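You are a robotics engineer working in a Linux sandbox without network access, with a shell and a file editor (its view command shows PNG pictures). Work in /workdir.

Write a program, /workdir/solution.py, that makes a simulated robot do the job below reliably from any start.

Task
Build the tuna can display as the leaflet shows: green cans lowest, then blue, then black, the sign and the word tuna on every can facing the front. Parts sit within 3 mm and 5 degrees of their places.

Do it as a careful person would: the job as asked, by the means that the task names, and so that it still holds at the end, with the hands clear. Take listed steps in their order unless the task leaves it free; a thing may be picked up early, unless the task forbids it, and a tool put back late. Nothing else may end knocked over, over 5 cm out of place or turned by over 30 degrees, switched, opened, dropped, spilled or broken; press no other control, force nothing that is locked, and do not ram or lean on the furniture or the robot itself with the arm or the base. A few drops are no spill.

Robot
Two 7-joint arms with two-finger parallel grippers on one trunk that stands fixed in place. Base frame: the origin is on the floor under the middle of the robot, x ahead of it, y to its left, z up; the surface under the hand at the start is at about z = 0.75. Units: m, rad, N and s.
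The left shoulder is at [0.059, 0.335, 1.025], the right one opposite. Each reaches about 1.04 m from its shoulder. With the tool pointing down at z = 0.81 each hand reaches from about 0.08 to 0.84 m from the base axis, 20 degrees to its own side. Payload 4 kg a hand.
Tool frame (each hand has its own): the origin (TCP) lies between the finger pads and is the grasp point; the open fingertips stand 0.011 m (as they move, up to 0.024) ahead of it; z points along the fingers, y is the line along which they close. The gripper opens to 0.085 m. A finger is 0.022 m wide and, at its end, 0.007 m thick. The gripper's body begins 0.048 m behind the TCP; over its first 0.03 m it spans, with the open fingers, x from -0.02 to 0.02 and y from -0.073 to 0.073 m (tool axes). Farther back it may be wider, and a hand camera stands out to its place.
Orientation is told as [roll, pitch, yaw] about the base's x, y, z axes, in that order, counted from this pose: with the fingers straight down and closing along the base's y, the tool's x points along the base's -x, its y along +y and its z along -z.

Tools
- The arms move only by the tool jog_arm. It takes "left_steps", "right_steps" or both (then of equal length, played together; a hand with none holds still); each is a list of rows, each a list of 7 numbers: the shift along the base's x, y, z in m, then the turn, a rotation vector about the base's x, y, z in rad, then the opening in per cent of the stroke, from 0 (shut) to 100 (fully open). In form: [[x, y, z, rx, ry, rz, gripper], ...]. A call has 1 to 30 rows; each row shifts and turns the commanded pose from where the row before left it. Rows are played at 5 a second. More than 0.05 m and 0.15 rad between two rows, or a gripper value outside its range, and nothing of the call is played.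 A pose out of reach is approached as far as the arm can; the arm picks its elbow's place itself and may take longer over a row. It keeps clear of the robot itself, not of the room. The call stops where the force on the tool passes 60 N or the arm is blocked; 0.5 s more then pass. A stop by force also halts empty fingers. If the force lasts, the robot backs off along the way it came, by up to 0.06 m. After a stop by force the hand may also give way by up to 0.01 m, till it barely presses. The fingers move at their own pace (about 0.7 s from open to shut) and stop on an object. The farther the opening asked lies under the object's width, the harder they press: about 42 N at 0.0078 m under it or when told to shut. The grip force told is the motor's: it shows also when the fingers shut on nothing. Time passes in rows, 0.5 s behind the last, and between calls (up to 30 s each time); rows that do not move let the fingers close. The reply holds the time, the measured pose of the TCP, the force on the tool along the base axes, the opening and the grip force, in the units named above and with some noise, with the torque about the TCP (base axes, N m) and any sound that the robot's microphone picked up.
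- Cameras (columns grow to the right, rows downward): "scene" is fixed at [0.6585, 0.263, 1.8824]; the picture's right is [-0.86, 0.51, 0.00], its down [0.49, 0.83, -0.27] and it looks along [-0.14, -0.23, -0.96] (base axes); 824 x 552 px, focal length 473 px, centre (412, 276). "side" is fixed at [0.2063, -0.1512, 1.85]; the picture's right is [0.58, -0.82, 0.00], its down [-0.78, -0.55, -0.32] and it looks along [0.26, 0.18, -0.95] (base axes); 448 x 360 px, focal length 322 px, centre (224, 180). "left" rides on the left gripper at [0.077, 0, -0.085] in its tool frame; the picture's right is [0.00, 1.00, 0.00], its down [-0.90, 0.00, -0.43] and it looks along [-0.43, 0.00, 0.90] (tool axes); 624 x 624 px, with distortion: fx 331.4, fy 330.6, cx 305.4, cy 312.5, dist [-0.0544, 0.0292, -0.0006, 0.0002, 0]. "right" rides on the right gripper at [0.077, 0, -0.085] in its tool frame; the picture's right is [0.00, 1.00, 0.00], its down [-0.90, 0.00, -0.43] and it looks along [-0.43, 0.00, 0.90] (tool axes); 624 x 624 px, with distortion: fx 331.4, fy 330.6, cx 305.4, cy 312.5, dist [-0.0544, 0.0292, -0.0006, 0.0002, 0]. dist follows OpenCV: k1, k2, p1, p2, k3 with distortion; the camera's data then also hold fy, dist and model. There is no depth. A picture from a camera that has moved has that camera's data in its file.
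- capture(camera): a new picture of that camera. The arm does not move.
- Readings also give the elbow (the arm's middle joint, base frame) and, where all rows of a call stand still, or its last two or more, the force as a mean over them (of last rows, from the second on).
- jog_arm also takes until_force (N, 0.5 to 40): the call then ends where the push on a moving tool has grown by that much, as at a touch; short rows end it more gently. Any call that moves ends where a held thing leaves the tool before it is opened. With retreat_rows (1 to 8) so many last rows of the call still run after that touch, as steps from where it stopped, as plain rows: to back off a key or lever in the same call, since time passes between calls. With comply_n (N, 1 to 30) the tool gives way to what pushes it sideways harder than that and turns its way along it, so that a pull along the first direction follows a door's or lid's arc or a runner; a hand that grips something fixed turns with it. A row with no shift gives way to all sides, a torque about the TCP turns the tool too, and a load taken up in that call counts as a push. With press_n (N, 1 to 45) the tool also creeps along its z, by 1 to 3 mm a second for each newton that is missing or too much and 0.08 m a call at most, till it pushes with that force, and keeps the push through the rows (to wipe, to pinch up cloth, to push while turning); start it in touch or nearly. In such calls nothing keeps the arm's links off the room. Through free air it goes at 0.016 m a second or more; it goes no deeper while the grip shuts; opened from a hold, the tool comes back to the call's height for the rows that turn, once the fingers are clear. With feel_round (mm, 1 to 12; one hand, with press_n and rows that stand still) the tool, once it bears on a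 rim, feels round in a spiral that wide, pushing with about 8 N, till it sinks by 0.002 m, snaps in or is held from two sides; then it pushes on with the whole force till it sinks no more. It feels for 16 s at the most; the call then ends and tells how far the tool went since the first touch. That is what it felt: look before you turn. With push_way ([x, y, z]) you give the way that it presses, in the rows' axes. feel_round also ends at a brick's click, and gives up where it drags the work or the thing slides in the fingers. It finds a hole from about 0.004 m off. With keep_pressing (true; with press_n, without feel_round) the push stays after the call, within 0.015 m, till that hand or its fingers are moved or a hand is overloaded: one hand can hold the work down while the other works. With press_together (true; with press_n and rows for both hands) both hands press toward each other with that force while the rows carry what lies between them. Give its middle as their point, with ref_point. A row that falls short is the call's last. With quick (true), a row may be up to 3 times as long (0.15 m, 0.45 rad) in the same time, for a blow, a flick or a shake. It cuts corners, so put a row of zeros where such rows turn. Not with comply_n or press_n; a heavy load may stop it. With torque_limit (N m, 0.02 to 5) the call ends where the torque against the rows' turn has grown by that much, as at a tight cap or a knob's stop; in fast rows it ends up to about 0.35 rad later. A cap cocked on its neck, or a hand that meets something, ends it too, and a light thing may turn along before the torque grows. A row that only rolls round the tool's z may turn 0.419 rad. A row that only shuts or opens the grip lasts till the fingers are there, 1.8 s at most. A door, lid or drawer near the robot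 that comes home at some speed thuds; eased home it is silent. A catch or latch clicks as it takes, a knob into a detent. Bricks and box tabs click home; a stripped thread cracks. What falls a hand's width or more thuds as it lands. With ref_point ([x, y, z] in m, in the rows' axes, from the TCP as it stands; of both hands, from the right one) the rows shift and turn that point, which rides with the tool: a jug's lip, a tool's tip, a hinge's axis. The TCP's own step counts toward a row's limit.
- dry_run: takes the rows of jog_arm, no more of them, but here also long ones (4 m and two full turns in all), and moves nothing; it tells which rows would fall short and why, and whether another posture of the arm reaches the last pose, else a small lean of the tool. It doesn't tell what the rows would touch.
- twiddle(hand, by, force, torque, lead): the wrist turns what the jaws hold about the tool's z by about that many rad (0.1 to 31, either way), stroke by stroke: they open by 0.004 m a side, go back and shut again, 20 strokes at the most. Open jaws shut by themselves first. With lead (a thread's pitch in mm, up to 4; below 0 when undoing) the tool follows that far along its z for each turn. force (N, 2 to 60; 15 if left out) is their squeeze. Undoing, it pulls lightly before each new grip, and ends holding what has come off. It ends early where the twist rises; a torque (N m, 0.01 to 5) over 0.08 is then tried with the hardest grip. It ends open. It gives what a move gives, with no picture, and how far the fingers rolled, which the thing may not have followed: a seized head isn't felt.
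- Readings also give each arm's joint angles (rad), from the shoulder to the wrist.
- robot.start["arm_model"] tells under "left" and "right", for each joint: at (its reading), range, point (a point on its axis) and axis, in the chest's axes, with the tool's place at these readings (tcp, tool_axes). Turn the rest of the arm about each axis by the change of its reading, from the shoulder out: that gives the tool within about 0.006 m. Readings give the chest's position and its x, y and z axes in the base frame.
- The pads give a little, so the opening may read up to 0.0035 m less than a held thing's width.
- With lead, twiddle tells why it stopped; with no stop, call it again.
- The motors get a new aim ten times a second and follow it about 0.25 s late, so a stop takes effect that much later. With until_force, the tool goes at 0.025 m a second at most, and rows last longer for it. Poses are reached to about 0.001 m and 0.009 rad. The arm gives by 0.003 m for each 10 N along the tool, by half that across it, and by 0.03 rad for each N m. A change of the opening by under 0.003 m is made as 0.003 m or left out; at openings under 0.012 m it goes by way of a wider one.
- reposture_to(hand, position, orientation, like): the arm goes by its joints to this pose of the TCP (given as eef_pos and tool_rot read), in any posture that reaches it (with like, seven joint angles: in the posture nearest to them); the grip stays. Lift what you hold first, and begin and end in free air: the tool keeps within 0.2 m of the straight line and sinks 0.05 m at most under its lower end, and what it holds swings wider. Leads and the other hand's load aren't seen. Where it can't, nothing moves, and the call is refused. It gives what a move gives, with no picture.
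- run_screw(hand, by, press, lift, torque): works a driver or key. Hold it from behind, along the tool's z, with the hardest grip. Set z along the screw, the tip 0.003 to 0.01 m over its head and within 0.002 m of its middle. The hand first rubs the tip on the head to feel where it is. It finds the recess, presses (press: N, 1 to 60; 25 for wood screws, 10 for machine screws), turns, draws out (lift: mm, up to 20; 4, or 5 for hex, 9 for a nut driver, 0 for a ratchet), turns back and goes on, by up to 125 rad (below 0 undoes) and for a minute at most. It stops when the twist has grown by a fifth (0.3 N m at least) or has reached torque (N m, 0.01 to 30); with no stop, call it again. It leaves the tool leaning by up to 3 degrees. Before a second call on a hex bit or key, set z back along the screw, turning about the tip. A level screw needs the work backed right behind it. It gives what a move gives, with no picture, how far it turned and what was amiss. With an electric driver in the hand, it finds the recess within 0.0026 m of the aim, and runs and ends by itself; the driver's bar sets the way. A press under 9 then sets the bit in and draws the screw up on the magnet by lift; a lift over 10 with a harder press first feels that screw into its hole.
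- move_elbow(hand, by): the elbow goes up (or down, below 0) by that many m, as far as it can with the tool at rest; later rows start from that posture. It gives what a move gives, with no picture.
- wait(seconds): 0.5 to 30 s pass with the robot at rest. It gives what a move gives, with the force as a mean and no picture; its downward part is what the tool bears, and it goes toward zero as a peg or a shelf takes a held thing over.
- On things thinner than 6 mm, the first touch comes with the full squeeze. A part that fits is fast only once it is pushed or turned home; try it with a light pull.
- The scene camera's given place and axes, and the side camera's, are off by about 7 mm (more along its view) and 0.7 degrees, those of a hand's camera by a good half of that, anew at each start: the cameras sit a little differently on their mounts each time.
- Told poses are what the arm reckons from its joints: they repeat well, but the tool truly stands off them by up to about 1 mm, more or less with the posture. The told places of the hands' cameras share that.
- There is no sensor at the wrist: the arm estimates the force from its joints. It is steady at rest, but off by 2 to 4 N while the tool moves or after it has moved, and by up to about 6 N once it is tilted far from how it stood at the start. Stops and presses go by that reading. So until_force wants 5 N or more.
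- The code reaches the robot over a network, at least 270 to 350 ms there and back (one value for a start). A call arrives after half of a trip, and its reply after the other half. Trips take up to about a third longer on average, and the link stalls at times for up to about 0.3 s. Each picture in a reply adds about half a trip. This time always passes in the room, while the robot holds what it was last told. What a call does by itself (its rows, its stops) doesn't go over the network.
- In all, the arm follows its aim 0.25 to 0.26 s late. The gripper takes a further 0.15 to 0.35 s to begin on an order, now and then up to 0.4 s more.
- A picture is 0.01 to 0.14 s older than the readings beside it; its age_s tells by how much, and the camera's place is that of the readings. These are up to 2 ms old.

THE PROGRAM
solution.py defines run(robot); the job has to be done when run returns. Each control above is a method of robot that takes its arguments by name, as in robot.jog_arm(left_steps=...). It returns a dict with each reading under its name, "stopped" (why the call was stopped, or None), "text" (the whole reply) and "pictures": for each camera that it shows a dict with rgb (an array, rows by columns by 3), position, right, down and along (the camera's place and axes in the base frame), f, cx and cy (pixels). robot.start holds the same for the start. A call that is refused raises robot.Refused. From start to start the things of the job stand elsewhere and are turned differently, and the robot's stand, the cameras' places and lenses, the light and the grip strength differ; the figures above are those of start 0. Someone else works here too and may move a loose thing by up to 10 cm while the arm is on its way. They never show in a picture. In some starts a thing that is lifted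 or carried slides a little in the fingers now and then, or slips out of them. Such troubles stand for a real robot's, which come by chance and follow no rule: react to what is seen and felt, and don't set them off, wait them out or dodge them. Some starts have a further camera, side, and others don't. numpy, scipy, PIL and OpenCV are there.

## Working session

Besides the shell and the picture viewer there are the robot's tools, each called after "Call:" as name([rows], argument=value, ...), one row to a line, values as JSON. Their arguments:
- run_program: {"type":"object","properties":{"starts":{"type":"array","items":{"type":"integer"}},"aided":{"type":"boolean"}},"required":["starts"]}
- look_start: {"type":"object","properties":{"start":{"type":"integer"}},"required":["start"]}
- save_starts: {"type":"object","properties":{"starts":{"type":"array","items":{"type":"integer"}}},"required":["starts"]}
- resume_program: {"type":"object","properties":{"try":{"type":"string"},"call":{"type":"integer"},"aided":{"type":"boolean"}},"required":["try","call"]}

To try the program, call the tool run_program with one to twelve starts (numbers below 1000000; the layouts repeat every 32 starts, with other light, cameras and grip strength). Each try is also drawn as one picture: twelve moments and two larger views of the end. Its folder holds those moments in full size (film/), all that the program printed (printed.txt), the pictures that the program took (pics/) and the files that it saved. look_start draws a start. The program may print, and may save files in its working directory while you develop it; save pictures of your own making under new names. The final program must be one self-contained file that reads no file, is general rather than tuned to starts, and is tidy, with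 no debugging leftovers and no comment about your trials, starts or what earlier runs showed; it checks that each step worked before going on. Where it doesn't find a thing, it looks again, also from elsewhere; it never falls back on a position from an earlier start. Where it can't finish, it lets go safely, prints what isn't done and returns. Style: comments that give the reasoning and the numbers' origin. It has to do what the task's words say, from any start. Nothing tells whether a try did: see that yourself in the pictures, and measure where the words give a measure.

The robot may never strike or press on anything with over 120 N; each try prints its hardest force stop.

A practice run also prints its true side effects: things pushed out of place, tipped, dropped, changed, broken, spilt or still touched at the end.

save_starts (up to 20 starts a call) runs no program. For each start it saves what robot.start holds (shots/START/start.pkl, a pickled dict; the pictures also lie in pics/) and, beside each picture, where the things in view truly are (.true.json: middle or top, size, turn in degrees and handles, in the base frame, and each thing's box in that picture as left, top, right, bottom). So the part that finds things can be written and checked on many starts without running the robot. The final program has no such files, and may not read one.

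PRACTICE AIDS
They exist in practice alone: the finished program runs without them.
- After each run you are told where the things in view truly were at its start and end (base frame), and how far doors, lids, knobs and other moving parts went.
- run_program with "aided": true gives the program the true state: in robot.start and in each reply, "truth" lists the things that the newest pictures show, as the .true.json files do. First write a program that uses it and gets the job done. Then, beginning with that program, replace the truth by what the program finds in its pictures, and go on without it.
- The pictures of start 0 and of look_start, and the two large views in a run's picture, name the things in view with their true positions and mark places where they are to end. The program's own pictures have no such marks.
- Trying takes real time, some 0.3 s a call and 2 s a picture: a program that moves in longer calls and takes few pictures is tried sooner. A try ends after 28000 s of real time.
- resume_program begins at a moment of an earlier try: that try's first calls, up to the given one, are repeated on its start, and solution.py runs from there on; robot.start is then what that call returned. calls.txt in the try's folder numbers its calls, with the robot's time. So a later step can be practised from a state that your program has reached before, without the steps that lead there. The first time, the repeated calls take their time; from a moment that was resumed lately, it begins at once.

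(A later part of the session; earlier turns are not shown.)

Call:
run_program(starts=[0], aided=true)

```text
start 0: the program ran to its end; ended at 328 s after 168 calls; force stops 0; side effects: none; picture: runs/009_start0/film.png
truly, at the start (base frame, m): display base middle [0.558, 0.018, 0.772], turned -96.0 degrees; display post middle [0.718, -0.433, 0.756], turned -101.0 degrees; small sweet corn can middle [0.508, 0.219, 0.769], turned -64.0 degrees; small sweet corn can middle [0.533, 0.336, 0.769], turned -112.0 degrees; small sweet corn can middle [0.61, 0.234, 0.769], turned -121.0 degrees; small sweet corn can middle [0.637, 0.336, 0.769], turned -93.0 degrees; long shelf middle [0.748, 0.364, 0.755], turned -89.0 degrees; small spring water can middle [0.524, -0.197, 0.769], turned 173.0 degrees; small spring water can middle [0.501, -0.27, 0.769], turned 3.0 degrees; small spring water can middle [0.519, -0.391, 0.769], turned -41.0 degrees; short shelf middle [0.729, -0.31, 0.755], turned -90.0 degrees; small hot pepper can middle [0.615, -0.208, 0.769], turned -54.0 degrees; small hot pepper can middle [0.607, -0.328, 0.769], turned -100.0 degrees; display sign middle [0.82, -0.295, 0.775], turned -85.0 degrees; leaflet middle [0.766, 0.01, 0.883], turned -90.0 degrees
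truly, at the end (base frame, m): display base middle [0.558, 0.018, 0.772], turned -96.0 degrees; display post middle [0.592, 0.014, 0.846], turned 85.0 degrees; small sweet corn can middle [0.536, -0.011, 0.785], turned -96.0 degrees; small sweet corn can middle [0.533, 0.336, 0.769], turned -112.0 degrees; small sweet corn can middle [0.587, -0.443, 0.769], turned -168.0 degrees; small sweet corn can middle [0.637, 0.336, 0.769], turned -93.0 degrees; long shelf middle [0.748, 0.364, 0.755], turned -89.0 degrees; small spring water can middle [0.524, -0.197, 0.769], turned 173.0 degrees; small spring water can middle [0.501, -0.27, 0.769], turned 3.0 degrees; small spring water can middle [0.519, -0.391, 0.769], turned -41.0 degrees; short shelf middle [0.729, -0.31, 0.755], turned -90.0 degrees; small hot pepper can middle [0.615, -0.208, 0.769], turned -54.0 degrees; small hot pepper can middle [0.607, -0.328, 0.769], turned -100.0 degrees; display sign middle [0.82, -0.295, 0.775], turned -85.0 degrees
Traceback (most recent call last):
  File "solution.py", line 1401, in run
    try: _run(REC)
         ~~~~^^^^^
  File "solution.py", line 1352, in run
    job.build()
    ~~~~~~~~~^^
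  File "solution.py", line 1341, in build
    self.install(kind, Place(tier, shift(ROW_X * MM, y * MM, floor * MM), RIM * MM))
    ~~~~~~~~~~~~^^^^^^^^^^^^^^^^^^^^^^^^^^^^^^^^^^^^^^^^^^^^^^^^^^^^^^^^^^^^^^^^^^^^
  File "solution.py", line 1318, in install
    self.call(plan.arm)
    ~~~~~~~~~^^^^^^^^^^
  File "solution.py", line 1158, in call
    self.park(other)
    ~~~~~~~~~^^^^^^^
  File "solution.py", line 1152, in park
    arm.straighten()
    ~~~~~~~~~~~~~~^^
  File "solution.py", line 859, in straighten
    self.read(self.robot.reposture_to(hand=self.name, position=origin(self.home).tolist(),
              ~~~~~~~~~~~~~~~~~~~~~~~^^^^^^^^^^^^^^^^^^^^^^^^^^^^^^^^^^^^^^^^^^^^^^^^^^^^^
  File "solution.py", line 1364, in f
    r=getattr(s._r,n)(**k); s.n+=1
Refused: it found no way there; nothing moved
 calls 167 t 328.0
```

```bash
cd /workdir && cat runs/009_start0/notes.txt | tail -n +8 | head -70
```

```text
69/69 t123 PLAN post right True
72/72 t136 pick 0.04 0.84 post err[-0.5 -0.8 -0.1] 0.4d
75/75 t141 pick 0.00 0.88 post err[-0.7 -0.5 0.0] 0.4d
78/78 t145 pick None 0.89 post err[-0.5 -0.6 0.1] 0.4d
79/78 t147 gripped 30.00 [0.8 -0.6 -1.2]
83/83 t158 held 0.98 post err[0.2 -0.1 -1.0] -0.3d [0.7 -0.1 -2.4][0.3 -0.1 0.0]
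83/83 t158 support 0.77 base err[0.0 -0.7 0.6] 0.4d
87/87 t163 held 0.98 post err[0.8 -0.6 -1.1] -0.7d [-0.4 -0.1 -0.6][0.0 0.2 0.0]
87/87 t163 support 0.79 base err[-0.2 -0.6 0.8] 0.4d
87/87 t163 miss [-0.0 -0.7 -0.7][-0.2 0.2 -0.1]
91/91 t168 held 0.97 post err[0.4 -0.0 -1.4] -0.6d [0.4 -0.1 0.1][-0.1 -0.0 0.0]
91/91 t168 support 0.80 base err[-0.1 -0.4 1.0] 0.4d
91/91 t168 miss [-0.6 -0.4 0.8][-0.2 0.1 -0.1]
95/95 t172 held 0.96 post err[0.9 0.3 -1.7] -0.8d [-0.0 0.3 -0.0][0.0 0.0 -0.0]
95/95 t172 support 0.86 base err[-0.0 -0.2 0.9] 0.4d
95/95 t172 miss [-0.3 -0.2 -0.4][0.2 -0.1 -0.2]
97/95 t179 down None [0.5 -0.4 2.4] [0.1 0.3 0.1][-0.0 -0.2 0.2]
101/101 t184 after 0.97 post err[1.1 0.1 0.0] -0.4d [0.9 -0.2 1.3][0.0 -0.2 0.2]
101/101 t184 PLAN green can right True
104/104 t196 pick 0.04 0.71 green can err[-0.6 1.0 -0.1] 0.0d
107/107 t200 pick 0.00 0.65 green can err[0.1 -1.9 -0.2] -2.0d
110/110 t205 pick None 0.65 green can err[-0.0 0.7 -0.1] -1.0d
111/110 t207 gripped 52.80 [-0.6 0.2 -0.6]
115/115 t214 held 0.79 green can err[1.6 2.2 -1.6] -0.5d tilt1 [1.4 2.7 -1.7][-1.3 0.9 -0.0]
115/115 t214 support 0.81 base err[-0.1 0.1 1.2] 0.3d
119/119 t219 held 0.76 green can err[1.3 1.8 -1.3] -0.9d tilt1 [-0.1 -0.1 0.1][0.4 -0.4 0.0]
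119/119 t219 support 0.79 base err[-0.2 -0.1 1.6] 0.3d
119/119 t219 miss [0.5 0.1 0.0][0.4 -0.4 -0.2]
123/123 t224 held 0.75 green can err[1.0 2.0 -1.1] -0.9d tilt1 [-0.1 0.1 -0.1][-0.1 0.0 -0.0]
123/123 t224 support 0.78 base err[-0.3 0.1 1.5] 0.3d
123/123 t224 miss [0.1 -0.1 0.3][-0.1 -0.2 -0.2]
125/123 t228 down None [-2.3 -1.7 4.6] [0.0 0.3 2.7][-0.1 0.2 0.3]
129/129 t233 after 0.69 green can err[-0.7 -1.5 -0.2] -0.4d tilt4 [-1.5 -2.9 2.1][-0.5 0.8 -0.7]
129/129 t233 PLAN green can right False
132/132 t270 pick 0.04 0.68 green can err[0.2 0.9 -0.0] 1.0d
135/135 t274 pick 0.00 0.73 green can err[1.0 0.9 -0.2] -1.0d
138/138 t279 pick None 0.74 green can err[1.3 1.2 -0.1] -1.0d
139/138 t281 gripped 52.80 [0.0 0.1 0.2]
144/144 t294 held 0.80 green can err[3.9 -1.2 0.1] -1.6d [1.4 2.3 -0.1][-1.5 0.7 0.0]
148/148 t299 held 0.81 green can err[0.7 0.3 -0.0] -1.9d tilt2 [-1.6 -2.8 0.5][1.0 -0.7 -0.0]
148/148 t299 miss [-1.9 -2.1 1.0][1.1 -1.0 1.8]
152/152 t304 held 0.78 green can err[-0.3 0.1 1.3] 0.2d [-1.2 -1.7 0.8][-1.7 1.0 0.0]
152/152 t304 miss [-1.2 -2.3 0.3][-1.6 1.0 0.9]
156/156 t308 held 0.86 green can err[-0.5 0.6 1.2] 1.3d tilt2 [-0.2 0.3 -0.0][-0.6 0.3 0.0]
156/156 t308 miss [0.2 0.6 0.3][-0.6 0.4 -0.0]
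160/160 t313 held 0.87 green can err[-1.2 1.6 1.7] 1.3d tilt3 [-0.5 -0.6 0.2][0.7 -0.6 -0.0]
160/160 t313 miss [-0.8 -0.3 0.7][0.7 -0.7 1.0]
162/160 t316 down None [1.6 -0.7 4.2] [0.5 0.5 1.9][0.0 -0.1 0.0]
166/166 t322 after 0.64 green can err[-3.6 0.8 1.2] -1.7d [0.4 -2.2 1.2][0.2 -0.2 -4.0]
166/166 t322 PLAN green can left True
167/166 t328 joints differ [-1.37 0.30 -1.70 1.75 -2.84 -1.44 -0.72] [-1.45 0.09 -1.52 1.74 -3.05 -1.39 -0.43]
```

```bash
cd /workdir && ls && wc -l src/*.py && cat src/a_geo.py
```

```text
dev
pics
runs
shots
solution.py
src
start0
  374 src/a_geo.py
  211 src/b_vision.py
  182 src/c_find.py
  112 src/d_arm.py
  228 src/e_plan.py
  252 src/f_job.py
 1359 total
"""Builds the tuna can display: post, green cans, long shelf, blue cans, short shelf,
black cans, sign, in the leaflet's order.

The fits leave less than a millimetre of play, so both hand cameras are calibrated first.
Every part is found by fitting the edges of its shape to pictures: on the table, again in
the fingers together with its place, and a last time after it has been let go. A part that
cannot go to its place with one grip is first set down nearer and turned.

Poses are 4 x 4 matrices in the base frame, in metres; angles are in degrees. A part's own
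x points to its back, y to the left and z up, so at yaw 0 it faces the robot.
"""
import functools
import itertools
from dataclasses import dataclass, replace

import cv2
import numpy as np
from scipy import fft, ndimage, optimize
from scipy.spatial.transform import Rotation

MM = 0.001


# ---------------------------------------------------------------------------- poses

def shift(x=0.0, y=0.0, z=0.0):
    pose = np.eye(4)
    pose[:3, 3] = x, y, z
    return pose


def rotate(vector):
    """The pose for a rotation vector in rad."""
    pose = np.eye(4)
    pose[:3, :3] = cv2.Rodrigues(np.array(vector, float))[0]
    return pose


def turn(axis, degrees):
    return rotate(np.eye(3)["xyz".index(axis)] * np.radians(degrees))


def inv(pose):
    return np.linalg.inv(pose)


def apply(pose, points):
    return np.asarray(points) @ pose[:3, :3].T + pose[:3, 3]


def origin(pose):
    return pose[:3, 3].copy()


def wrap(degrees):
    return (degrees + 180.0) % 360.0 - 180.0


def yaw_of(pose):
    return np.degrees(np.arctan2(-pose[0, 1], pose[1, 1]))


def tilt_of(pose):
    return np.degrees(np.arccos(np.clip(pose[2, 2], -1, 1)))


def rotation_between(a, b):
    return Rotation.from_matrix(b[:3, :3] @ a[:3, :3].T).as_rotvec()


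def distance(a, b):
    return np.linalg.norm(origin(a) - origin(b))


def angle(a, b):
    return np.degrees(np.linalg.norm(rotation_between(a, b)))


def unit(vectors):
    return vectors / (np.linalg.norm(vectors, axis=-1, keepdims=True) + 1e-12)


def tool_pose(x, y, z, yaw=0.0, lean=0.0, roll=0.0):
    """Fingers down. Yaw 0 has the camera toward the robot; the hand leans to the camera's side."""
    down = np.diag([-1.0, 1.0, -1.0, 1.0])
    return shift(x, y, z) @ turn("z", yaw) @ turn("y", -lean) @ turn("x", roll) @ down


def line(a, b, step=0.03, level=False, laps=0):
    """Poses from a to b, one for each row of jog_arm. The spin about the tool's own axis (or,
    to keep a load level, about the vertical) is kept apart from the rest of the rotation, so
    that whole laps can be added to it: the wrist may have to go the long way round."""
    axis = np.array([0.0, 0.0, -1.0]) if level else a[:3, 2]
    *vector, scalar = Rotation.from_rotvec(rotation_between(a, b)).as_quat()
    spin = 2 * np.arctan2(axis @ vector, scalar) + 2 * np.pi * laps
    rest = rotation_between(a, rotate(-spin * axis) @ b)
    swept = abs(spin) + np.linalg.norm(rest)
    rows = int(np.ceil(max(distance(a, b) / step, swept / 0.14, 1)))  # a row may turn 0.15 rad
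    poses = []
    for s in np.arange(1, rows + 1) / rows:
        ahead = s * spin if level else spin
        pose = rotate(ahead * axis) @ rotate(s * rest) @ rotate((s * spin - ahead) * axis) @ a
        pose[:3, 3] = (1 - s) * origin(a) + s * origin(b)
        poses.append(pose)
    return poses


# ---------------------------------------------------------------------------- shapes

class Boxes:
    """A solid made of boxes (x0, x1, y0, y1, z0, z1), given in mm."""

    def __init__(self, *boxes, spacing=3):
        corners = np.sort(np.array(boxes, float).reshape(-1, 3, 2), axis=2) * MM
        self.low, self.high = corners[..., 0], corners[..., 1]
        self.spacing = spacing * MM
        low, high = self.low.min(axis=0), self.high.max(axis=0)
        self.ball = (low + high) / 2, np.linalg.norm(high - low) / 2

    def distance(self, points):
        beyond = np.maximum(self.low[:, None] - points, points - self.high[:, None])
        outside = np.linalg.norm(np.maximum(beyond, 0), axis=2)
        return (outside + np.minimum(beyond.max(axis=2), 0)).min(axis=0)

    def hides(self, points, eye, grow):
        """For each point, whether the solid, grown by that much, is in the way to the eye."""
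        ray = eye - points + 1e-12
        a = (self.low[:, None] - grow - points) / ray
        b = (self.high[:, None] + grow - points) / ray
        enter, leave = np.minimum(a, b).max(axis=2), np.maximum(a, b).min(axis=2)
        return (np.maximum(enter, 0) < np.minimum(leave, 1)).any(axis=0)

    def skin(self):
        """Points on the surface, closer together than the thinnest part is thick."""
        points = []
        for low, high in zip(self.low, self.high):
            ticks = [np.linspace(a, b, int((b - a) / 0.009) + 2) for a, b in zip(low, high)]
            grid = np.stack(np.meshgrid(*ticks), axis=-1).reshape(-1, 3)
            points.append(grid[((grid == low) | (grid == high)).any(axis=1)])
        return np.concatenate(points)

    def ridges(self):
        """Points on the convex edges, the edges' directions, and their two faces' normals."""
        rows = []
        for (low, high), along in itertools.product(zip(self.low, self.high), range(3)):
            i, j = (along + 1) % 3, (along + 2) % 3
            count = int((high[along] - low[along]) / self.spacing)
            for si, sj in itertools.product((-1, 1), repeat=2):
                a, b = si * np.eye(3)[i], sj * np.eye(3)[j]
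                for s in np.arange(1, count) / max(count, 1):
                    point = np.where(a + b > 0, high, low)
                    point[along] += s * (high[along] - low[along])
                    rows.append((point, np.eye(3)[along], a, b))
        points, ways, a, b = np.array(rows).transpose(1, 0, 2)
        free = np.all([self.distance(points + 0.2 * MM * probe) > 0
                       for probe in (a + b, a - b, b - a)], axis=0)
        return points[free], ways[free], a[free], b[free]

    def edges(self, eye):
        """The edge points that the eye sees, and the edges' directions."""
        points, ways, a, b = self.ridges
        seen = ~self.hides(points + 0.05 * MM * (a + b), eye, 0)
        return points[seen], ways[seen]


class Cylinder:
    """A solid round the z axis, given in mm."""

    def __init__(self, radius, bottom, top):
        self.radius, self.bottom, self.top = radius * MM, bottom * MM, top * MM
        self.ball = np.array([0, 0, bottom + top]) * MM / 2, np.hypot(radius, (top - bottom) / 2) * MM

    def distance(self, points):
        side = np.hypot(points[:, 0], points[:, 1]) - self.radius
        ends = np.maximum(self.bottom - points[:, 2], points[:, 2] - self.top)
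        return (np.hypot(np.maximum(side, 0), np.maximum(ends, 0))
                + np.minimum(np.maximum(side, ends), 0))

    def hides(self, points, eye, grow):
        ray = eye - points + 1e-12
        a, b = (ray[:, :2] ** 2).sum(axis=1), (ray * points)[:, :2].sum(axis=1)
        c = (points[:, :2] ** 2).sum(axis=1) - (self.radius + grow) ** 2
        root = np.sqrt(np.maximum(b * b - a * c, 0))
        ends = (np.array([[self.bottom - grow], [self.top + grow]]) - points[:, 2]) / ray[:, 2]
        enter = np.maximum((-b - root) / a, ends.min(axis=0))
        leave = np.minimum((-b + root) / a, ends.max(axis=0))
        return np.maximum(enter, 0) < np.minimum(leave, 1)

    def wall(self, radians, heights):
        radians, heights = np.broadcast_arrays(radians, heights)
        return np.stack([self.radius * np.cos(radians), self.radius * np.sin(radians), heights], -1)

    def skin(self):
        heights = np.linspace(self.bottom, self.top, int((self.top - self.bottom) / 0.02) + 2)
        return self.wall(np.radians(np.arange(0, 360, 15)), heights[:, None]).reshape(-1, 3)


@dataclass(eq=False)
class Thing:
    kind: str
    shape: object
    pose: np.ndarray

    def at(self, pose):
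        return replace(self, pose=pose)

    def hides(self, points, eye, grow=1.5 * MM):
        back = inv(self.pose)
        return self.shape.hides(apply(back, points), apply(back, eye), grow)

    @property
    def skin(self):
        return apply(self.pose, self.shape.skin)

    @property
    def middle(self):
        return apply(self.pose, self.shape.ball[0])


def clearance(points, things, margins=0.0, enough=0.06):
    """The smallest gap between the things and the points, each grown by its margin."""
    gap, margins = enough, np.broadcast_to(margins, len(points))
    for thing in things:
        local = (points - thing.pose[:3, 3]) @ thing.pose[:3, :3]
        centre, radius = thing.shape.ball
        offsets = local - centre
        near = np.einsum("ij,ij->i", offsets, offsets) < (radius + max(gap, 0) + margins) ** 2
        if near.any():
            gap = min(gap, (thing.shape.distance(local[near]) - margins[near]).min())
    return gap


# ---------------------------------------------------------------------------- the kit
# Sizes in mm, measured in calibrated close-up pictures.

PITCH = 60           # from pocket to pocket
POCKET = 54.6        # inner width, for cans of 53
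RIM = 4              # height of the pockets' rims
ROW_X = -52          # the pockets' middle, from the post
PLATE, SOCKET_TOP, SHELF_FLOOR, CAN_HEIGHT, POST_LENGTH = 12, 44, 7, 38, 164
SIGN_SOCKET = 30     # how far the sign goes down over the post
LABEL = Cylinder(25.5, 2, 36)  # a can's wall lies 1 mm inside its rims


class Can(Cylinder):
    def edges(self, eye):
        """The outline: the lid's rim, both flanks, and the near half of the foot."""
        facing = np.arctan2(eye[1], eye[0])
        half = np.arccos(min(self.radius / np.hypot(eye[0], eye[1]), 1))
        ring = np.radians(np.arange(-177, 180, 6))
        rims = [(ring[abs(ring) > half], self.top - 0.3 * MM),
                (ring[abs(ring) < half], self.top - 1.8 * MM),
                (ring[abs(ring) < half], 0.3 * MM)]
        points = [self.wall(facing + arc, height) for arc, height in rims]
        ways = [np.cross([0, 0, 1], p) / self.radius for p in points]
        if half > 0.5:
            heights = np.linspace(0.004, self.top - 0.004, 11)
            points += [LABEL.wall(facing + side, heights) for side in (-half, half)]
            ways += [np.tile([0.0, 0.0, 1.0], (22, 1))]
        return np.concatenate(points), np.concatenate(ways)


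class Post(Boxes):
    def edges(self, eye):
        """It is so dark that only its outline shows: the edges with nothing of it behind them."""
        points, ways = super().edges(eye)
        outline = ~self.hides(points, 2 * points - eye, -0.05 * MM)
        return points[outline], ways[outline]


def pocket_rims(count, floor):
    front, back, top = ROW_X - POCKET / 2, ROW_X + POCKET / 2, floor + RIM
    middles = (np.arange(count) - (count - 1) / 2) * PITCH
    end = middles[-1] + POCKET / 2 + PITCH - POCKET
    boxes = [(front - 2, front, -end, end, floor, top), (back, back + 2, -end, end, floor, top)]
    return boxes + [(front, back, a, b, floor, top)
                    for a, b in zip([-end, *(middles + POCKET / 2)], [*(middles - POCKET / 2), end])]


def collar(front, side, bottom, top):
    """The four walls round a hole that leaves the post, 12 by 30, a play of 0.6 all round."""
    return [(front, -6.6, -side, side, bottom, top), (6.6, 12.8, -side, side, bottom, top),
            (-6.6, 6.6, -side, -15.6, bottom, top), (-6.6, 6.6, 15.6, side, bottom, top)]


def shelf(count):
    rims = pocket_rims(count, SHELF_FLOOR)
    front, back, end = rims[0][0], rims[1][1], rims[0][3]
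    return Boxes((front, back, -end, end, 0, SHELF_FLOOR), *rims,
                 *collar(back, 23, 0, SHELF_FLOOR + RIM))


# The base, the shelves and the sign have their origin on the post's axis, at their foot.
CAN = Can(26.5, 0, CAN_HEIGHT)
FLIPPED_CAN = shift(z=CAN_HEIGHT * MM) @ turn("x", 180)
CANS = ("green can", "blue can", "black can")
SHAPES = {
    "base": Boxes((-92, 24, -135, 135, 0, PLATE), *pocket_rims(4, PLATE),
                  *collar(-12.8, 23.6, PLATE, SOCKET_TOP)),
    "post": Post((-6, 6, -15, 15, -79, 79), (-4, 4, -13, 13, -82, 82), spacing=2),  # chamfered ends
    "long shelf": shelf(3),
    "short shelf": shelf(2),
    "sign": Boxes((-12, 12, -65, 65, 0, 50)),
    **dict.fromkeys(CANS, CAN),
}


def part(kind, pose):
    return Thing(kind, SHAPES[kind], pose)


# The bench has its origin on its back edge, behind the leaflet's middle. Walls run along that
# edge and the right one. The leaflet leans back by 30 degrees; SHEET is its face, from the foot.
TABLE_Z = 0.75
BENCH = Boxes((-415, 0, -603, 583, -25, 0), spacing=12)
SHEET = shift(-0.196, 0, 0.005) @ turn("y", -60)
SHEET_WIDTH, SHEET_HEIGHT = 0.42, 0.30
LEAFLET = Boxes((0, 300, -210, 210, -270, 0))
WALLS = Boxes((0, 500, -1000, 2000, -750, 2000), (-2000, 500, -1000, -603, -750, 2000))


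# ---------------------------------------------------------------------------- the hand

def tip_ahead(opening):
    """How far the fingertips stand ahead of the TCP. They swing on links 57 mm long, which
    gives the 11 mm (open) to 24 mm (shut) of the gripper's description."""
    return np.sqrt(0.0572 ** 2 - (opening / 2 - 0.005) ** 2) - 0.0322


@functools.lru_cache(maxsize=None)
def hand_pieces(opening_mm):
    """The hand in its tool frame, in mm, as measured in pictures from the other hand."""
    pad, tip = opening_mm / 2, tip_ahead(opening_mm * MM) / MM

    def link(y0, z0, y1, z1, half_width):
        pose = shift(0, y0 * MM, z0 * MM) @ turn("x", np.degrees(np.arctan2(z1 - z0, y1 - y0)))
        return Boxes((-half_width, half_width, 0, np.hypot(y1 - y0, z1 - z0), -6, 6)), pose

    finger = [(Boxes((-11, 11, pad, pad + 7, tip - 38, tip),
                     (-9, 9, pad + 7, pad + 12, tip - 42, tip - 5),
                     (-14, 14, pad + 5, pad + 28, tip - 53, tip - 40)), np.eye(4)),
              link(pad + 9, tip - 40, 13, -75, 20),
              link(pad + 24, tip - 41, 59, tip - 98, 14)]
    pieces = [(shape, turn("z", side) @ pose) for side in (0, 180) for shape, pose in finger]
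    body = Boxes((-16, 16, -22, 22, -60, -47),       # palm
                 (-18, 18, -55, 55, -100, -60),
                 (-56, -30, -18, 18, -118, -80),     # box opposite the camera
                 (35, 72, -46, 46, -166, -134))      # housing at the wrist
    pieces += [(body, np.eye(4)), (Cylinder(39, -240, -98), np.eye(4)),
               (Cylinder(52, -355, -240), np.eye(4))]
    return [Thing("hand", shape, pose) for shape, pose in pieces]


# The hand camera in the tool frame, as described; its case is a 26 mm cube behind the lens.
CAMERA_MOUNT = shift(0.0767, 0, -0.0843) @ turn("z", 90) @ turn("x", -25.5)
CAMERA_CASE = Thing("hand", Boxes((-13, 13, -13, 13, -27, 0)), CAMERA_MOUNT)
FULL_OPENING = 0.085


@functools.lru_cache(maxsize=None)
def hand_skin(opening_mm):
    """Points on the hand, and a margin for each: 1 mm at the fingertips, 15 mm at the wrist."""
    points = np.concatenate([piece.skin for piece in hand_pieces(opening_mm) + [CAMERA_CASE]])
    return points, MM + 0.04 * (tip_ahead(opening_mm * MM) - points[:, 2])


def hand_clearance(tool, opening, things, enough=0.02):
    points, margins = hand_skin(round(opening / MM))
    return clearance(apply(tool, points), things, margins, enough)
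```

```bash
cd /workdir && cat src/b_vision.py src/c_find.py
```

```text
from a_geo import *  # DEV
# ---------------------------------------------------------------------------- pictures

class View:
    """A picture from a hand camera, with the camera's pose set right by its mount error."""

    def __init__(self, picture, opening, mount_error):
        self.rgb = np.asarray(picture["rgb"], np.float32)
        self.focal = np.array([picture["f"], picture.get("fy", picture["f"])])
        self.centre = np.array([picture["cx"], picture["cy"]])
        self.distortion = picture.get("dist", np.zeros(5))
        axes = np.array([picture["right"], picture["down"], picture["along"]]).T
        self.told = shift(*picture["position"])
        self.told[:3, :3] = Rotation.from_matrix(axes).as_matrix()
        self.pose = self.told @ mount_error
        self.tool = self.told @ inv(CAMERA_MOUNT)
        self.hand = [p.at(self.tool @ p.pose) for p in hand_pieces(round(opening / MM))]

    @property
    def eye(self):
        return origin(self.pose)

    def project(self, points):
        local = apply(inv(self.pose), points)
        depth = np.maximum(local[..., 2], 1e-3)
        x, y = np.clip(local[..., 0] / depth, -9, 9), np.clip(local[..., 1] / depth, -9, 9)
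        k1, k2, p1, p2, k3 = self.distortion
        r2 = x * x + y * y
        radial = 1 + r2 * (k1 + r2 * (k2 + r2 * k3))
        bent = np.stack([x * radial + 2 * p1 * x * y + p2 * (r2 + 2 * x * x),
                         y * radial + 2 * p2 * x * y + p1 * (r2 + 2 * y * y)], axis=-1)
        return bent * self.focal + self.centre

    def sees(self, points, others=(), grow=1.5 * MM):
        """Which points are in the picture and hidden neither by the hand nor by the others."""
        flat = np.reshape(points, (-1, 3))
        pixels = self.project(flat)
        seen = ((pixels > 5) & (pixels < np.array(self.rgb.shape[1::-1]) - 6)).all(axis=1)
        for thing in (*self.hand, *others):
            seen[seen] = ~thing.hides(flat[seen], self.eye, grow)
        return seen.reshape(np.shape(points)[:-1])

    def sample(self, pixels):
        grid = np.asarray(pixels, np.float32).reshape(len(pixels), -1, 2)
        colours = cv2.remap(self.rgb, grid, None, cv2.INTER_LINEAR, borderMode=cv2.BORDER_REPLICATE)
        return colours.reshape(*np.shape(pixels)[:-1], 3)

    def colours(self, points):
        return self.sample(self.project(points))

    def flatten(self, grid, others=(), grow=3 * MM):
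        """The picture laid onto a grid of points, and where that is valid."""
        seen = self.sees(grid[::4, ::4], others, grow).repeat(4, axis=0).repeat(4, axis=1)
        seen = ndimage.minimum_filter(seen[:grid.shape[0], :grid.shape[1]], 7)
        return self.colours(grid), seen


def plane_grid(pose, x_range, y_range, step):
    x, y = np.meshgrid(np.arange(*x_range, step), np.arange(*y_range, step), indexing="ij")
    return apply(pose, np.stack([x, y, 0 * x], axis=-1))


def small_move(values):
    return shift(*values[:3]) @ rotate(values[3:6])


def calibrate(views, sheet):
    """The camera's mount error, from several views of the leaflet, whose face is the xy plane
    of sheet. With the right error, all views put a printed corner at one spot of one plane.
    Also gives what scatter is left, in m."""
    step = 0.6 * MM
    grid = plane_grid(sheet, (0, SHEET_HEIGHT), (-SHEET_WIDTH / 2, SHEET_WIDTH / 2), step)
    flats = []
    for view in views:
        rgb, seen = view.flatten(grid, grow=8 * MM)
        grey = cv2.GaussianBlur(rgb.mean(axis=2), None, 1.0)
        grey = 128 * grey / (cv2.GaussianBlur(grey, None, 12) + 1)
        flats.append((np.clip(grey, 0, 255).astype(np.uint8), ndimage.minimum_filter(seen, 25)))

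    def rays(view, spots):
        points = apply(sheet, np.c_[spots[:, ::-1] * step - [0, SHEET_WIDTH / 2], 0 * spots[:, 0]])
        return apply(inv(view.pose), points)

    pairs = []
    for (a, (flat_a, seen_a)), (b, (flat_b, seen_b)) in itertools.combinations(zip(views, flats), 2):
        both = (seen_a & seen_b).astype(np.uint8)
        spots = cv2.goodFeaturesToTrack(flat_a, 60, 0.05, 16, mask=both, blockSize=7)
        if spots is None:
            continue
        flat_a, flat_b = (np.where(ndimage.maximum_filter(both, 25), f, 128).astype(np.uint8)
                          for f in (flat_a, flat_b))
        flow = dict(winSize=(25, 25), maxLevel=3)
        there = cv2.calcOpticalFlowPyrLK(flat_a, flat_b, spots, None, **flow)[0]
        back = cv2.calcOpticalFlowPyrLK(flat_b, flat_a, there, None, **flow)[0]
        good = np.linalg.norm(back - spots, axis=2)[:, 0] < 0.3
        if good.sum() >= 5:
            pairs.append(((a, rays(a, spots[good, 0])), (b, rays(b, there[good, 0]))))
    if len(pairs) < len(views):
        return np.eye(4), 1.0

    def misses(values):
        to_plane = inv(sheet @ small_move([0, 0, *values[6:], 0]))

        def hits(view, ways):
            camera = to_plane @ view.told @ small_move(values)
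            ways = ways @ camera[:3, :3].T
            return camera[:2, 3] - ways[:, :2] * camera[2, 3] / ways[:, 2:]

        return np.concatenate([hits(*a) - hits(*b) for a, b in pairs]).ravel() / MM

    values = optimize.least_squares(misses, np.zeros(9), loss="soft_l1", x_scale=0.005).x
    result = optimize.least_squares(misses, values, loss="cauchy", f_scale=0.4, x_scale=0.005)
    return small_move(result.x), np.median(abs(result.fun)) * MM


# ---------------------------------------------------------------------------- fitting edges

FAINT_EDGE = 0.03    # change of brightness per pixel that counts half; grain gives about 0.01


def edge_profiles(thing, view, others, frame, reach):
    """For each edge point in view: how much of an edge the picture has across it, in steps of
    half a pixel up to reach, and by how many pixels each small move of frame shifts it."""
    points, ways = thing.shape.edges(apply(inv(thing.pose), view.eye))
    points, ways = apply(thing.pose, points), ways @ thing.pose[:3, :3].T
    seen = view.sees(points, others)
    points, ways = points[seen], ways[seen]
    if not seen.any():
        return np.zeros((0, 4 * reach + 1)), np.zeros((0, 6))
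    pixels = view.project(points)
    along = unit(view.project(points + 1e-4 * ways) - pixels)
    across = along[:, ::-1] * [1, -1]
    offsets = np.arange(-2 * reach - 6, 2 * reach + 7) / 2
    lines = pixels[:, None] + offsets[:, None] * across[:, None]
    profile = np.mean([view.sample(lines + s * along[:, None]) for s in range(-2, 3)], axis=0)
    slope = 2 * ndimage.gaussian_filter1d(profile, 1.6, axis=1, order=1)
    level = ndimage.uniform_filter1d(profile.mean(axis=2), 25, axis=1) + 20
    if reach <= 6:  # one level for the whole profile leaves its peaks exactly where they are
        level = level.mean(axis=1, keepdims=True)
    strength = (np.sqrt((slope ** 2).mean(axis=2)) / level)[:, 6:-6]
    axes = frame[:3, :3].T
    moves = [*axes, *(np.cross(axis, points - origin(frame)) for axis in axes)]
    shifts = [((view.project(points + 1e-5 * m) - pixels) * across).sum(axis=1) / 1e-5 for m in moves]
    return strength, np.stack(shifts, axis=1)


def saturate(strength):
    return strength ** 2 / (strength ** 2 + FAINT_EDGE ** 2)


def fit(thing, views, others=(), axes=np.eye(4), slide=8 * MM, twist=5.0, firm=(0.3 * MM, 0.1)):
    """Moves a thing till its edges lie on those in the pictures. It is searched for in the xy
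    plane of axes (the table, or the finger pads) as far as slide and twist; it leaves that plane
    by about firm (m, degrees). Gives the thing and the share of its edges that were found."""

    def profiles(reach):
        frame = axes.copy()
        frame[:3, 3] = thing.middle
        found = [edge_profiles(thing, view, others, frame, reach) for view in views]
        return frame, np.concatenate([f[0] for f in found]), np.concatenate([f[1] for f in found])

    def moved(frame, values):
        return thing.at(frame @ small_move(values) @ inv(frame) @ thing.pose)

    # Parallel edges lie only 3 mm apart, so all poses are tried on ever finer grids first.
    span = np.array([slide, slide, np.radians(twist)])
    while True:
        _, _, shifts = profiles(1)
        if len(shifts) < 20:
            return thing, 0.0
        sweep = abs(shifts[:, [0, 1, 5]]) * span
        reach = int(min(sweep.sum(axis=1).max(), 150)) + 2
        frame, strength, shifts = profiles(reach)
        some = np.arange(0, len(shifts), 1 + len(shifts) // 700)
        counts = np.clip(np.ceil(np.percentile(sweep, 90, axis=0) / 1.5), 0, 9).astype(int)
        coarseness = max((np.percentile(sweep, 90, axis=0) / np.maximum(counts, 1)).max(), 1)
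        table = ndimage.maximum_filter1d(saturate(strength[some]), int(coarseness) | 1, axis=1)
        table = ndimage.gaussian_filter1d(table, 0.6 * coarseness, axis=1)
        tries = np.array(list(itertools.product(
            *(np.arange(-n, n + 1) * s / max(n, 1) for n, s in zip(counts, span)))))
        places = np.rint(2 * (tries @ shifts[some][:, [0, 1, 5]].T + reach)).astype(int)
        scores = table[np.arange(len(some)), np.clip(places, 0, 4 * reach)].mean(axis=1)
        x, y, spin = tries[np.argmax(scores - 0.01 * ((tries / (span + 1e-9)) ** 2).sum(axis=1))]
        thing = moved(frame, [x, y, 0, 0, 0, spin])
        if coarseness <= 2:
            break
        span = span / 3

    # Then robust least squares on the nearest peak of each profile.
    prior = 1 / np.array([0.02, 0.02, firm[0], *np.radians([firm[1], firm[1], max(twist, 0.01)])])
    total = np.zeros(6)
    for tolerance in (1.5, 1.0, 0.7, 0.7):
        frame, strength, shifts = profiles(4)
        if len(shifts) < 20:
            return thing, 0.0
        offsets = np.arange(-7, 8) / 2
        left, here, right = strength[:, :-2], strength[:, 1:-1], strength[:, 2:]
        peaks = (here >= left) & (here > right)
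        best = np.argmax(peaks * here * np.exp(-0.5 * (offsets / (1.5 * tolerance)) ** 2), axis=1)
        left, here, right, peak = (a[np.arange(len(best)), best] for a in (left, here, right, peaks))
        miss = offsets[best] + 0.25 * peak * (right - left) / (2 * here - left - right + 1e-9)
        found = peak * saturate(here)
        # Neighbouring points share their errors, so that ten count as about one.
        weight = found / (1 + (miss / tolerance) ** 2) ** 2 / (10 * 0.5 ** 2)
        values = np.linalg.solve(shifts.T * weight @ shifts + np.diag(prior ** 2),
                                 shifts.T @ (weight * miss) - prior ** 2 * total)
        total += values
        thing = moved(frame, values)
    return thing, np.mean(found * (abs(miss) < 1.5))


from b_vision import *  # DEV
# ---------------------------------------------------------------------------- finding things

class Search:
    """Slides outlines over a patch of the table. For each height, all pictures are laid onto
    the level plane there: only edges that truly are at that height come to lie on each other."""

    def __init__(self, views, x_range, y_range, step, others=()):
        self.views, self.step, self.others = views, step, others
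        self.grid = plane_grid(np.eye(4), x_range, y_range, step)
        self.fields = {}

    def field(self, level):
        """The edges at a height, as complex numbers whose angle is twice their direction."""
        if level not in self.fields:
            total, count = 0, 0.3
            for view in self.views:
                rgb, seen = view.flatten(self.grid + [0, 0, level * self.step], self.others)
                rgb = cv2.GaussianBlur(rgb, None, 0.8)
                dx, dy = np.gradient(rgb, axis=(0, 1))
                faint = FAINT_EDGE * (cv2.blur(rgb.mean(axis=2), (7, 7)) + 20)
                edge = ((dy - 1j * dx) ** 2).mean(axis=2) / ((dx ** 2 + dy ** 2).mean(axis=2) + faint ** 2)
                total, count = total + seen * edge, count + seen
            self.fields[level] = (total / count).astype(np.complex64)
        return self.fields[level]

    def best(self, guesses, count):
        """The best places for a thing, which is given over the origin in each way it may lie."""
        rows, columns = self.grid.shape[:2]
        scores = np.zeros((len(guesses), rows, columns), np.float32)
        for score, guess in zip(scores, guesses):
            points, ways = guess.shape.edges(apply(inv(guess.pose), [-1, 0, TABLE_Z + 2]))
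            points, ways = apply(guess.pose, points), ways @ guess.pose[:3, :3].T
            level = np.flatnonzero(abs(ways[:, 2]) < 0.5)
            some = level[::1 + len(level) // 90]
            for (i, j, k), (x, y, _) in zip(np.rint(points[some] / self.step).astype(int), ways[some]):
                moved = self.field(k)[max(i, 0):max(rows + i, 0), max(j, 0):max(columns + j, 0)]
                score[max(-i, 0):max(rows - i, 0), max(-j, 0):max(columns - j, 0)] += (
                    moved * np.complex64((x - 1j * y) ** 2 / len(some))).real
        top = scores.max(axis=0)
        peaks = np.argwhere((top == ndimage.maximum_filter(top, 9)) & (top > 0.15))
        peaks = sorted(map(tuple, peaks), key=lambda peak: -top[peak])[:count]
        guesses = [guesses[scores[:, i, j].argmax()] for i, j in peaks]
        self.last = [top[p] for p in peaks]  # DEV
        return [guess.at(shift(*self.grid[peak]) @ guess.pose) for guess, peak in zip(guesses, peaks)]


def find_bench(views):
    search = Search(views, (0.2, 1.2), (-0.9, 0.9), 6 * MM)
    guesses = search.best([Thing("bench", BENCH, shift(z=TABLE_Z))], 3)
    fits = [fit(guess, views, slide=0.02, twist=0) for guess in guesses]
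    return max(fits, key=lambda found: found[1], default=(None, 0.0))


# The print is the same on all cans: from and to in degrees from the middle of the front (the
# fish and the word tuna, between two dashed lines), bottom and top in mm, and how dense it is.
WHITE_PRINT = [(-152, -99, 7, 30, 0.9),                              # table of nutrients
               (93, 137, 9, 28, 1.0), (98, 130, 14, 25, -0.6)]       # bar code
INK_PRINT = [(-81, -72, 5, 33, 0.5), (71, 80, 5, 33, 0.5),           # dashed lines
             (-58, -56, 15, 27, 0.4), (-41, -39, 15, 27, 0.4),       # fish
             (-27, -21, 21, 33, 1.0),                                # t
             (-13, -7, 21, 31, 1.0), (-2, 4, 21, 31, 1.0),           # u
             (11, 17, 21, 31, 1.0), (23, 29, 21, 31, 1.0),           # n
             (35, 46, 21, 31, 0.5), (46, 52, 21, 31, 1.0),           # a
             (-30, 58, 14, 18, 0.3)]                                 # flavour


@functools.lru_cache(maxsize=None)
def label_print(kind):
    """The label's brightness, by mm and degree. The ink is light on black and else dark."""
    sheet = np.zeros((CAN_HEIGHT, 360))
    for patches, sign in ((WHITE_PRINT, 1), (INK_PRINT, 0.8 if kind == "black can" else -0.6)):
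        for left, right, bottom, top, density in patches:
            sheet[bottom:top, 180 + left:180 + right] += sign * density
    return sheet


def label_edges(sheet):
    """The steps along the label: unlike its brightness, they don't change with gloss and shade."""
    return ndimage.gaussian_filter(sheet, (1, 2), order=(0, 1), mode=("nearest", "wrap"))[5:32]


def read_label(can, views, others=()):
    """Unrolls the can's wall. Gives the can with its true turn, and how well the print
    matches, as a correlation."""
    wall = LABEL.wall(np.radians(np.arange(0.5, 360)), np.arange(0.5, CAN_HEIGHT)[:, None] * MM)
    points, normals = apply(can.pose, wall), unit(wall * [1, 1, 0]) @ can.pose[:3, :3].T
    edges, weight = 0, 1e-9
    for view in views:
        facing = (unit(view.eye - points) * normals).sum(axis=2)
        seen = view.sees(points[:, ::4], others).repeat(4, axis=1)
        seen = ndimage.minimum_filter(seen, (3, 9), mode=("nearest", "wrap"))
        sharpness = (seen * np.maximum(facing - 0.2, 0) / distance(view.pose, can.pose))[5:32] ** 2
        red = view.colours(points)[..., 0]  # green and blue differ most from white in red
        edges, weight = edges + label_edges(np.log(red + 20)) * sharpness, weight + sharpness
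    if weight.max() < 0.1:
        return can, 0.0
    edges, model, weight = edges / weight, label_edges(label_print(can.kind)), np.sqrt(weight)

    def slide(a, b):
        return fft.irfft((fft.rfft(a) * fft.rfft(b).conj()).sum(axis=0))

    match = slide(weight * edges, model) / np.sqrt(slide(weight, model ** 2 + 1e-4)
                                                   * (weight * edges ** 2).sum())
    read_label.second = np.roll(match,-match.argmax())[7:-7].max()  # DEV
    return can.at(can.pose @ turn("z", match.argmax())), match.max()


def tint(thing, views, others, points, normals):
    """How much greener, bluer and brighter than the table round it these points of a thing
    are, as logarithms. Views from the side count less: gloss washes the colours out there."""
    points, normals = apply(thing.pose, points), normals @ thing.pose[:3, :3].T
    ring = Cylinder(thing.shape.ball[1] / MM + 25, 0, 0).wall(np.arange(0, 6.3, 0.1), TABLE_Z)
    ring[:, :2] += thing.middle[:2]
    total, weight = np.zeros(3), 1e-9
    for view in views:
        facing = (unit(view.eye - points) * normals).sum(axis=1) * view.sees(points, others)
        seen, bare = facing > max(0.2, 0.6 * facing.max()), view.sees(ring, [thing, *others])
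        if seen.sum() > 10 and bare.sum() > 10:
            table = np.log(view.colours(ring[bare]) + 10)
            table = np.median(table[table[:, 0] >= np.median(table[:, 0])], axis=0)  # not the wall
            red, green, blue = (np.log(view.colours(points[seen]) + 10) - table).mean(axis=0)
            share = (facing[seen] ** 6).sum() / distance(view.pose, thing.pose) ** 2
            total += share * np.array([green - (red + blue) / 2, blue - red, green])
            weight += share
    return total / weight


def recognise(thing, views, others):
    """Checks a fitted shape by its colours. Gives the part as it truly stands, or None. The
    limits lie midway between the tints of the parts and that of the bare table, which is 0."""
    if thing.kind in CANS:
        wall = LABEL.wall(np.arange(0, 6.3, 0.1), np.arange(5, 32, 3)[:, None] * MM).reshape(-1, 3)
        green, blue, _ = tint(thing, views, others, wall, unit(wall * [1, 1, 0]))
        kind = "green can" if green > 0.05 else "blue can" if blue > 0.16 else "black can"
        upright, match = read_label(part(kind, thing.pose), views, others)
        flipped, other = read_label(part(kind, thing.pose @ FLIPPED_CAN), views, others)
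        return None if max(match, other) < 0.4 else flipped if other > match + 0.1 else upright
    skin = thing.shape.skin
    inner = 0.8 * skin + 0.2 * skin.mean(axis=0)
    if thing.kind == "sign":  # cream in front and blue on all other sides
        front, back = (tint(thing, views, others, inner * [0, 1, 1] + [side * 12 * MM, 0, 0],
                            np.array([side, 0, 0])) for side in (-1, 1))
        top = tint(thing, views, others, inner * [1, 1, 0] + [0, 0, 50 * MM], np.array([0, 0, 1]))
        reverse = front[1] > 0.25 if front.any() else back[1] < 0.25
        return thing.at(thing.pose @ turn("z", 180 * reverse)) if top[1] > 0.2 else None
    _, blue, light = tint(thing, views, others, inner, thing.pose[2, :3])
    fitting = {"post": blue < -0.15, "base": blue > 0.25}.get(thing.kind, light > -0.1)
    return thing if fitting else None


def resting(kind, yaw):
    """The pose of a part that lies on the table as it was laid out: only the post lies flat."""
    flat = shift(z=6 * MM) @ turn("y", 90) if kind == "post" else np.eye(4)
    return shift(z=TABLE_Z) @ turn("z", yaw) @ flat


def overlap(thing, others):
    """Whether the thing reaches more than 2 mm into one of the others."""
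    skin = thing.shape.skin
    return clearance(apply(thing.pose, skin - 2 * MM * np.sign(skin - thing.shape.ball[0])), others) < 0


GOOD_FIT = 0.5  # true parts show 0.6 to 0.85 of their edges


def find_parts(search, kind, count, known):
    """Up to count parts of this shape that aren't among the known things, the clearest first."""
    round_ = kind in CANS
    yaws = [0] if round_ else range(0, 180 if kind in ("post", "sign") else 360, 4)
    guesses = search.best([part(kind, resting(kind, yaw)) for yaw in yaws], count + len(known) + 4)
    guesses = [guess for guess in guesses if not overlap(guess, known)][:count + 4]
    fits = [fit(guess, search.views, known, slide=4 * MM, twist=0 if round_ else 3) for guess in guesses]
    found = []
    for thing, quality in sorted(fits, key=lambda pair: -pair[1]):
        if len(found) < count and quality > GOOD_FIT and not overlap(thing, found):
            nearby = [other for other, q in fits if round_ and q > GOOD_FIT and not overlap(other, [thing])]
            thing = recognise(thing, search.views, known + nearby)
            found += [thing] if thing else []
    return found
```

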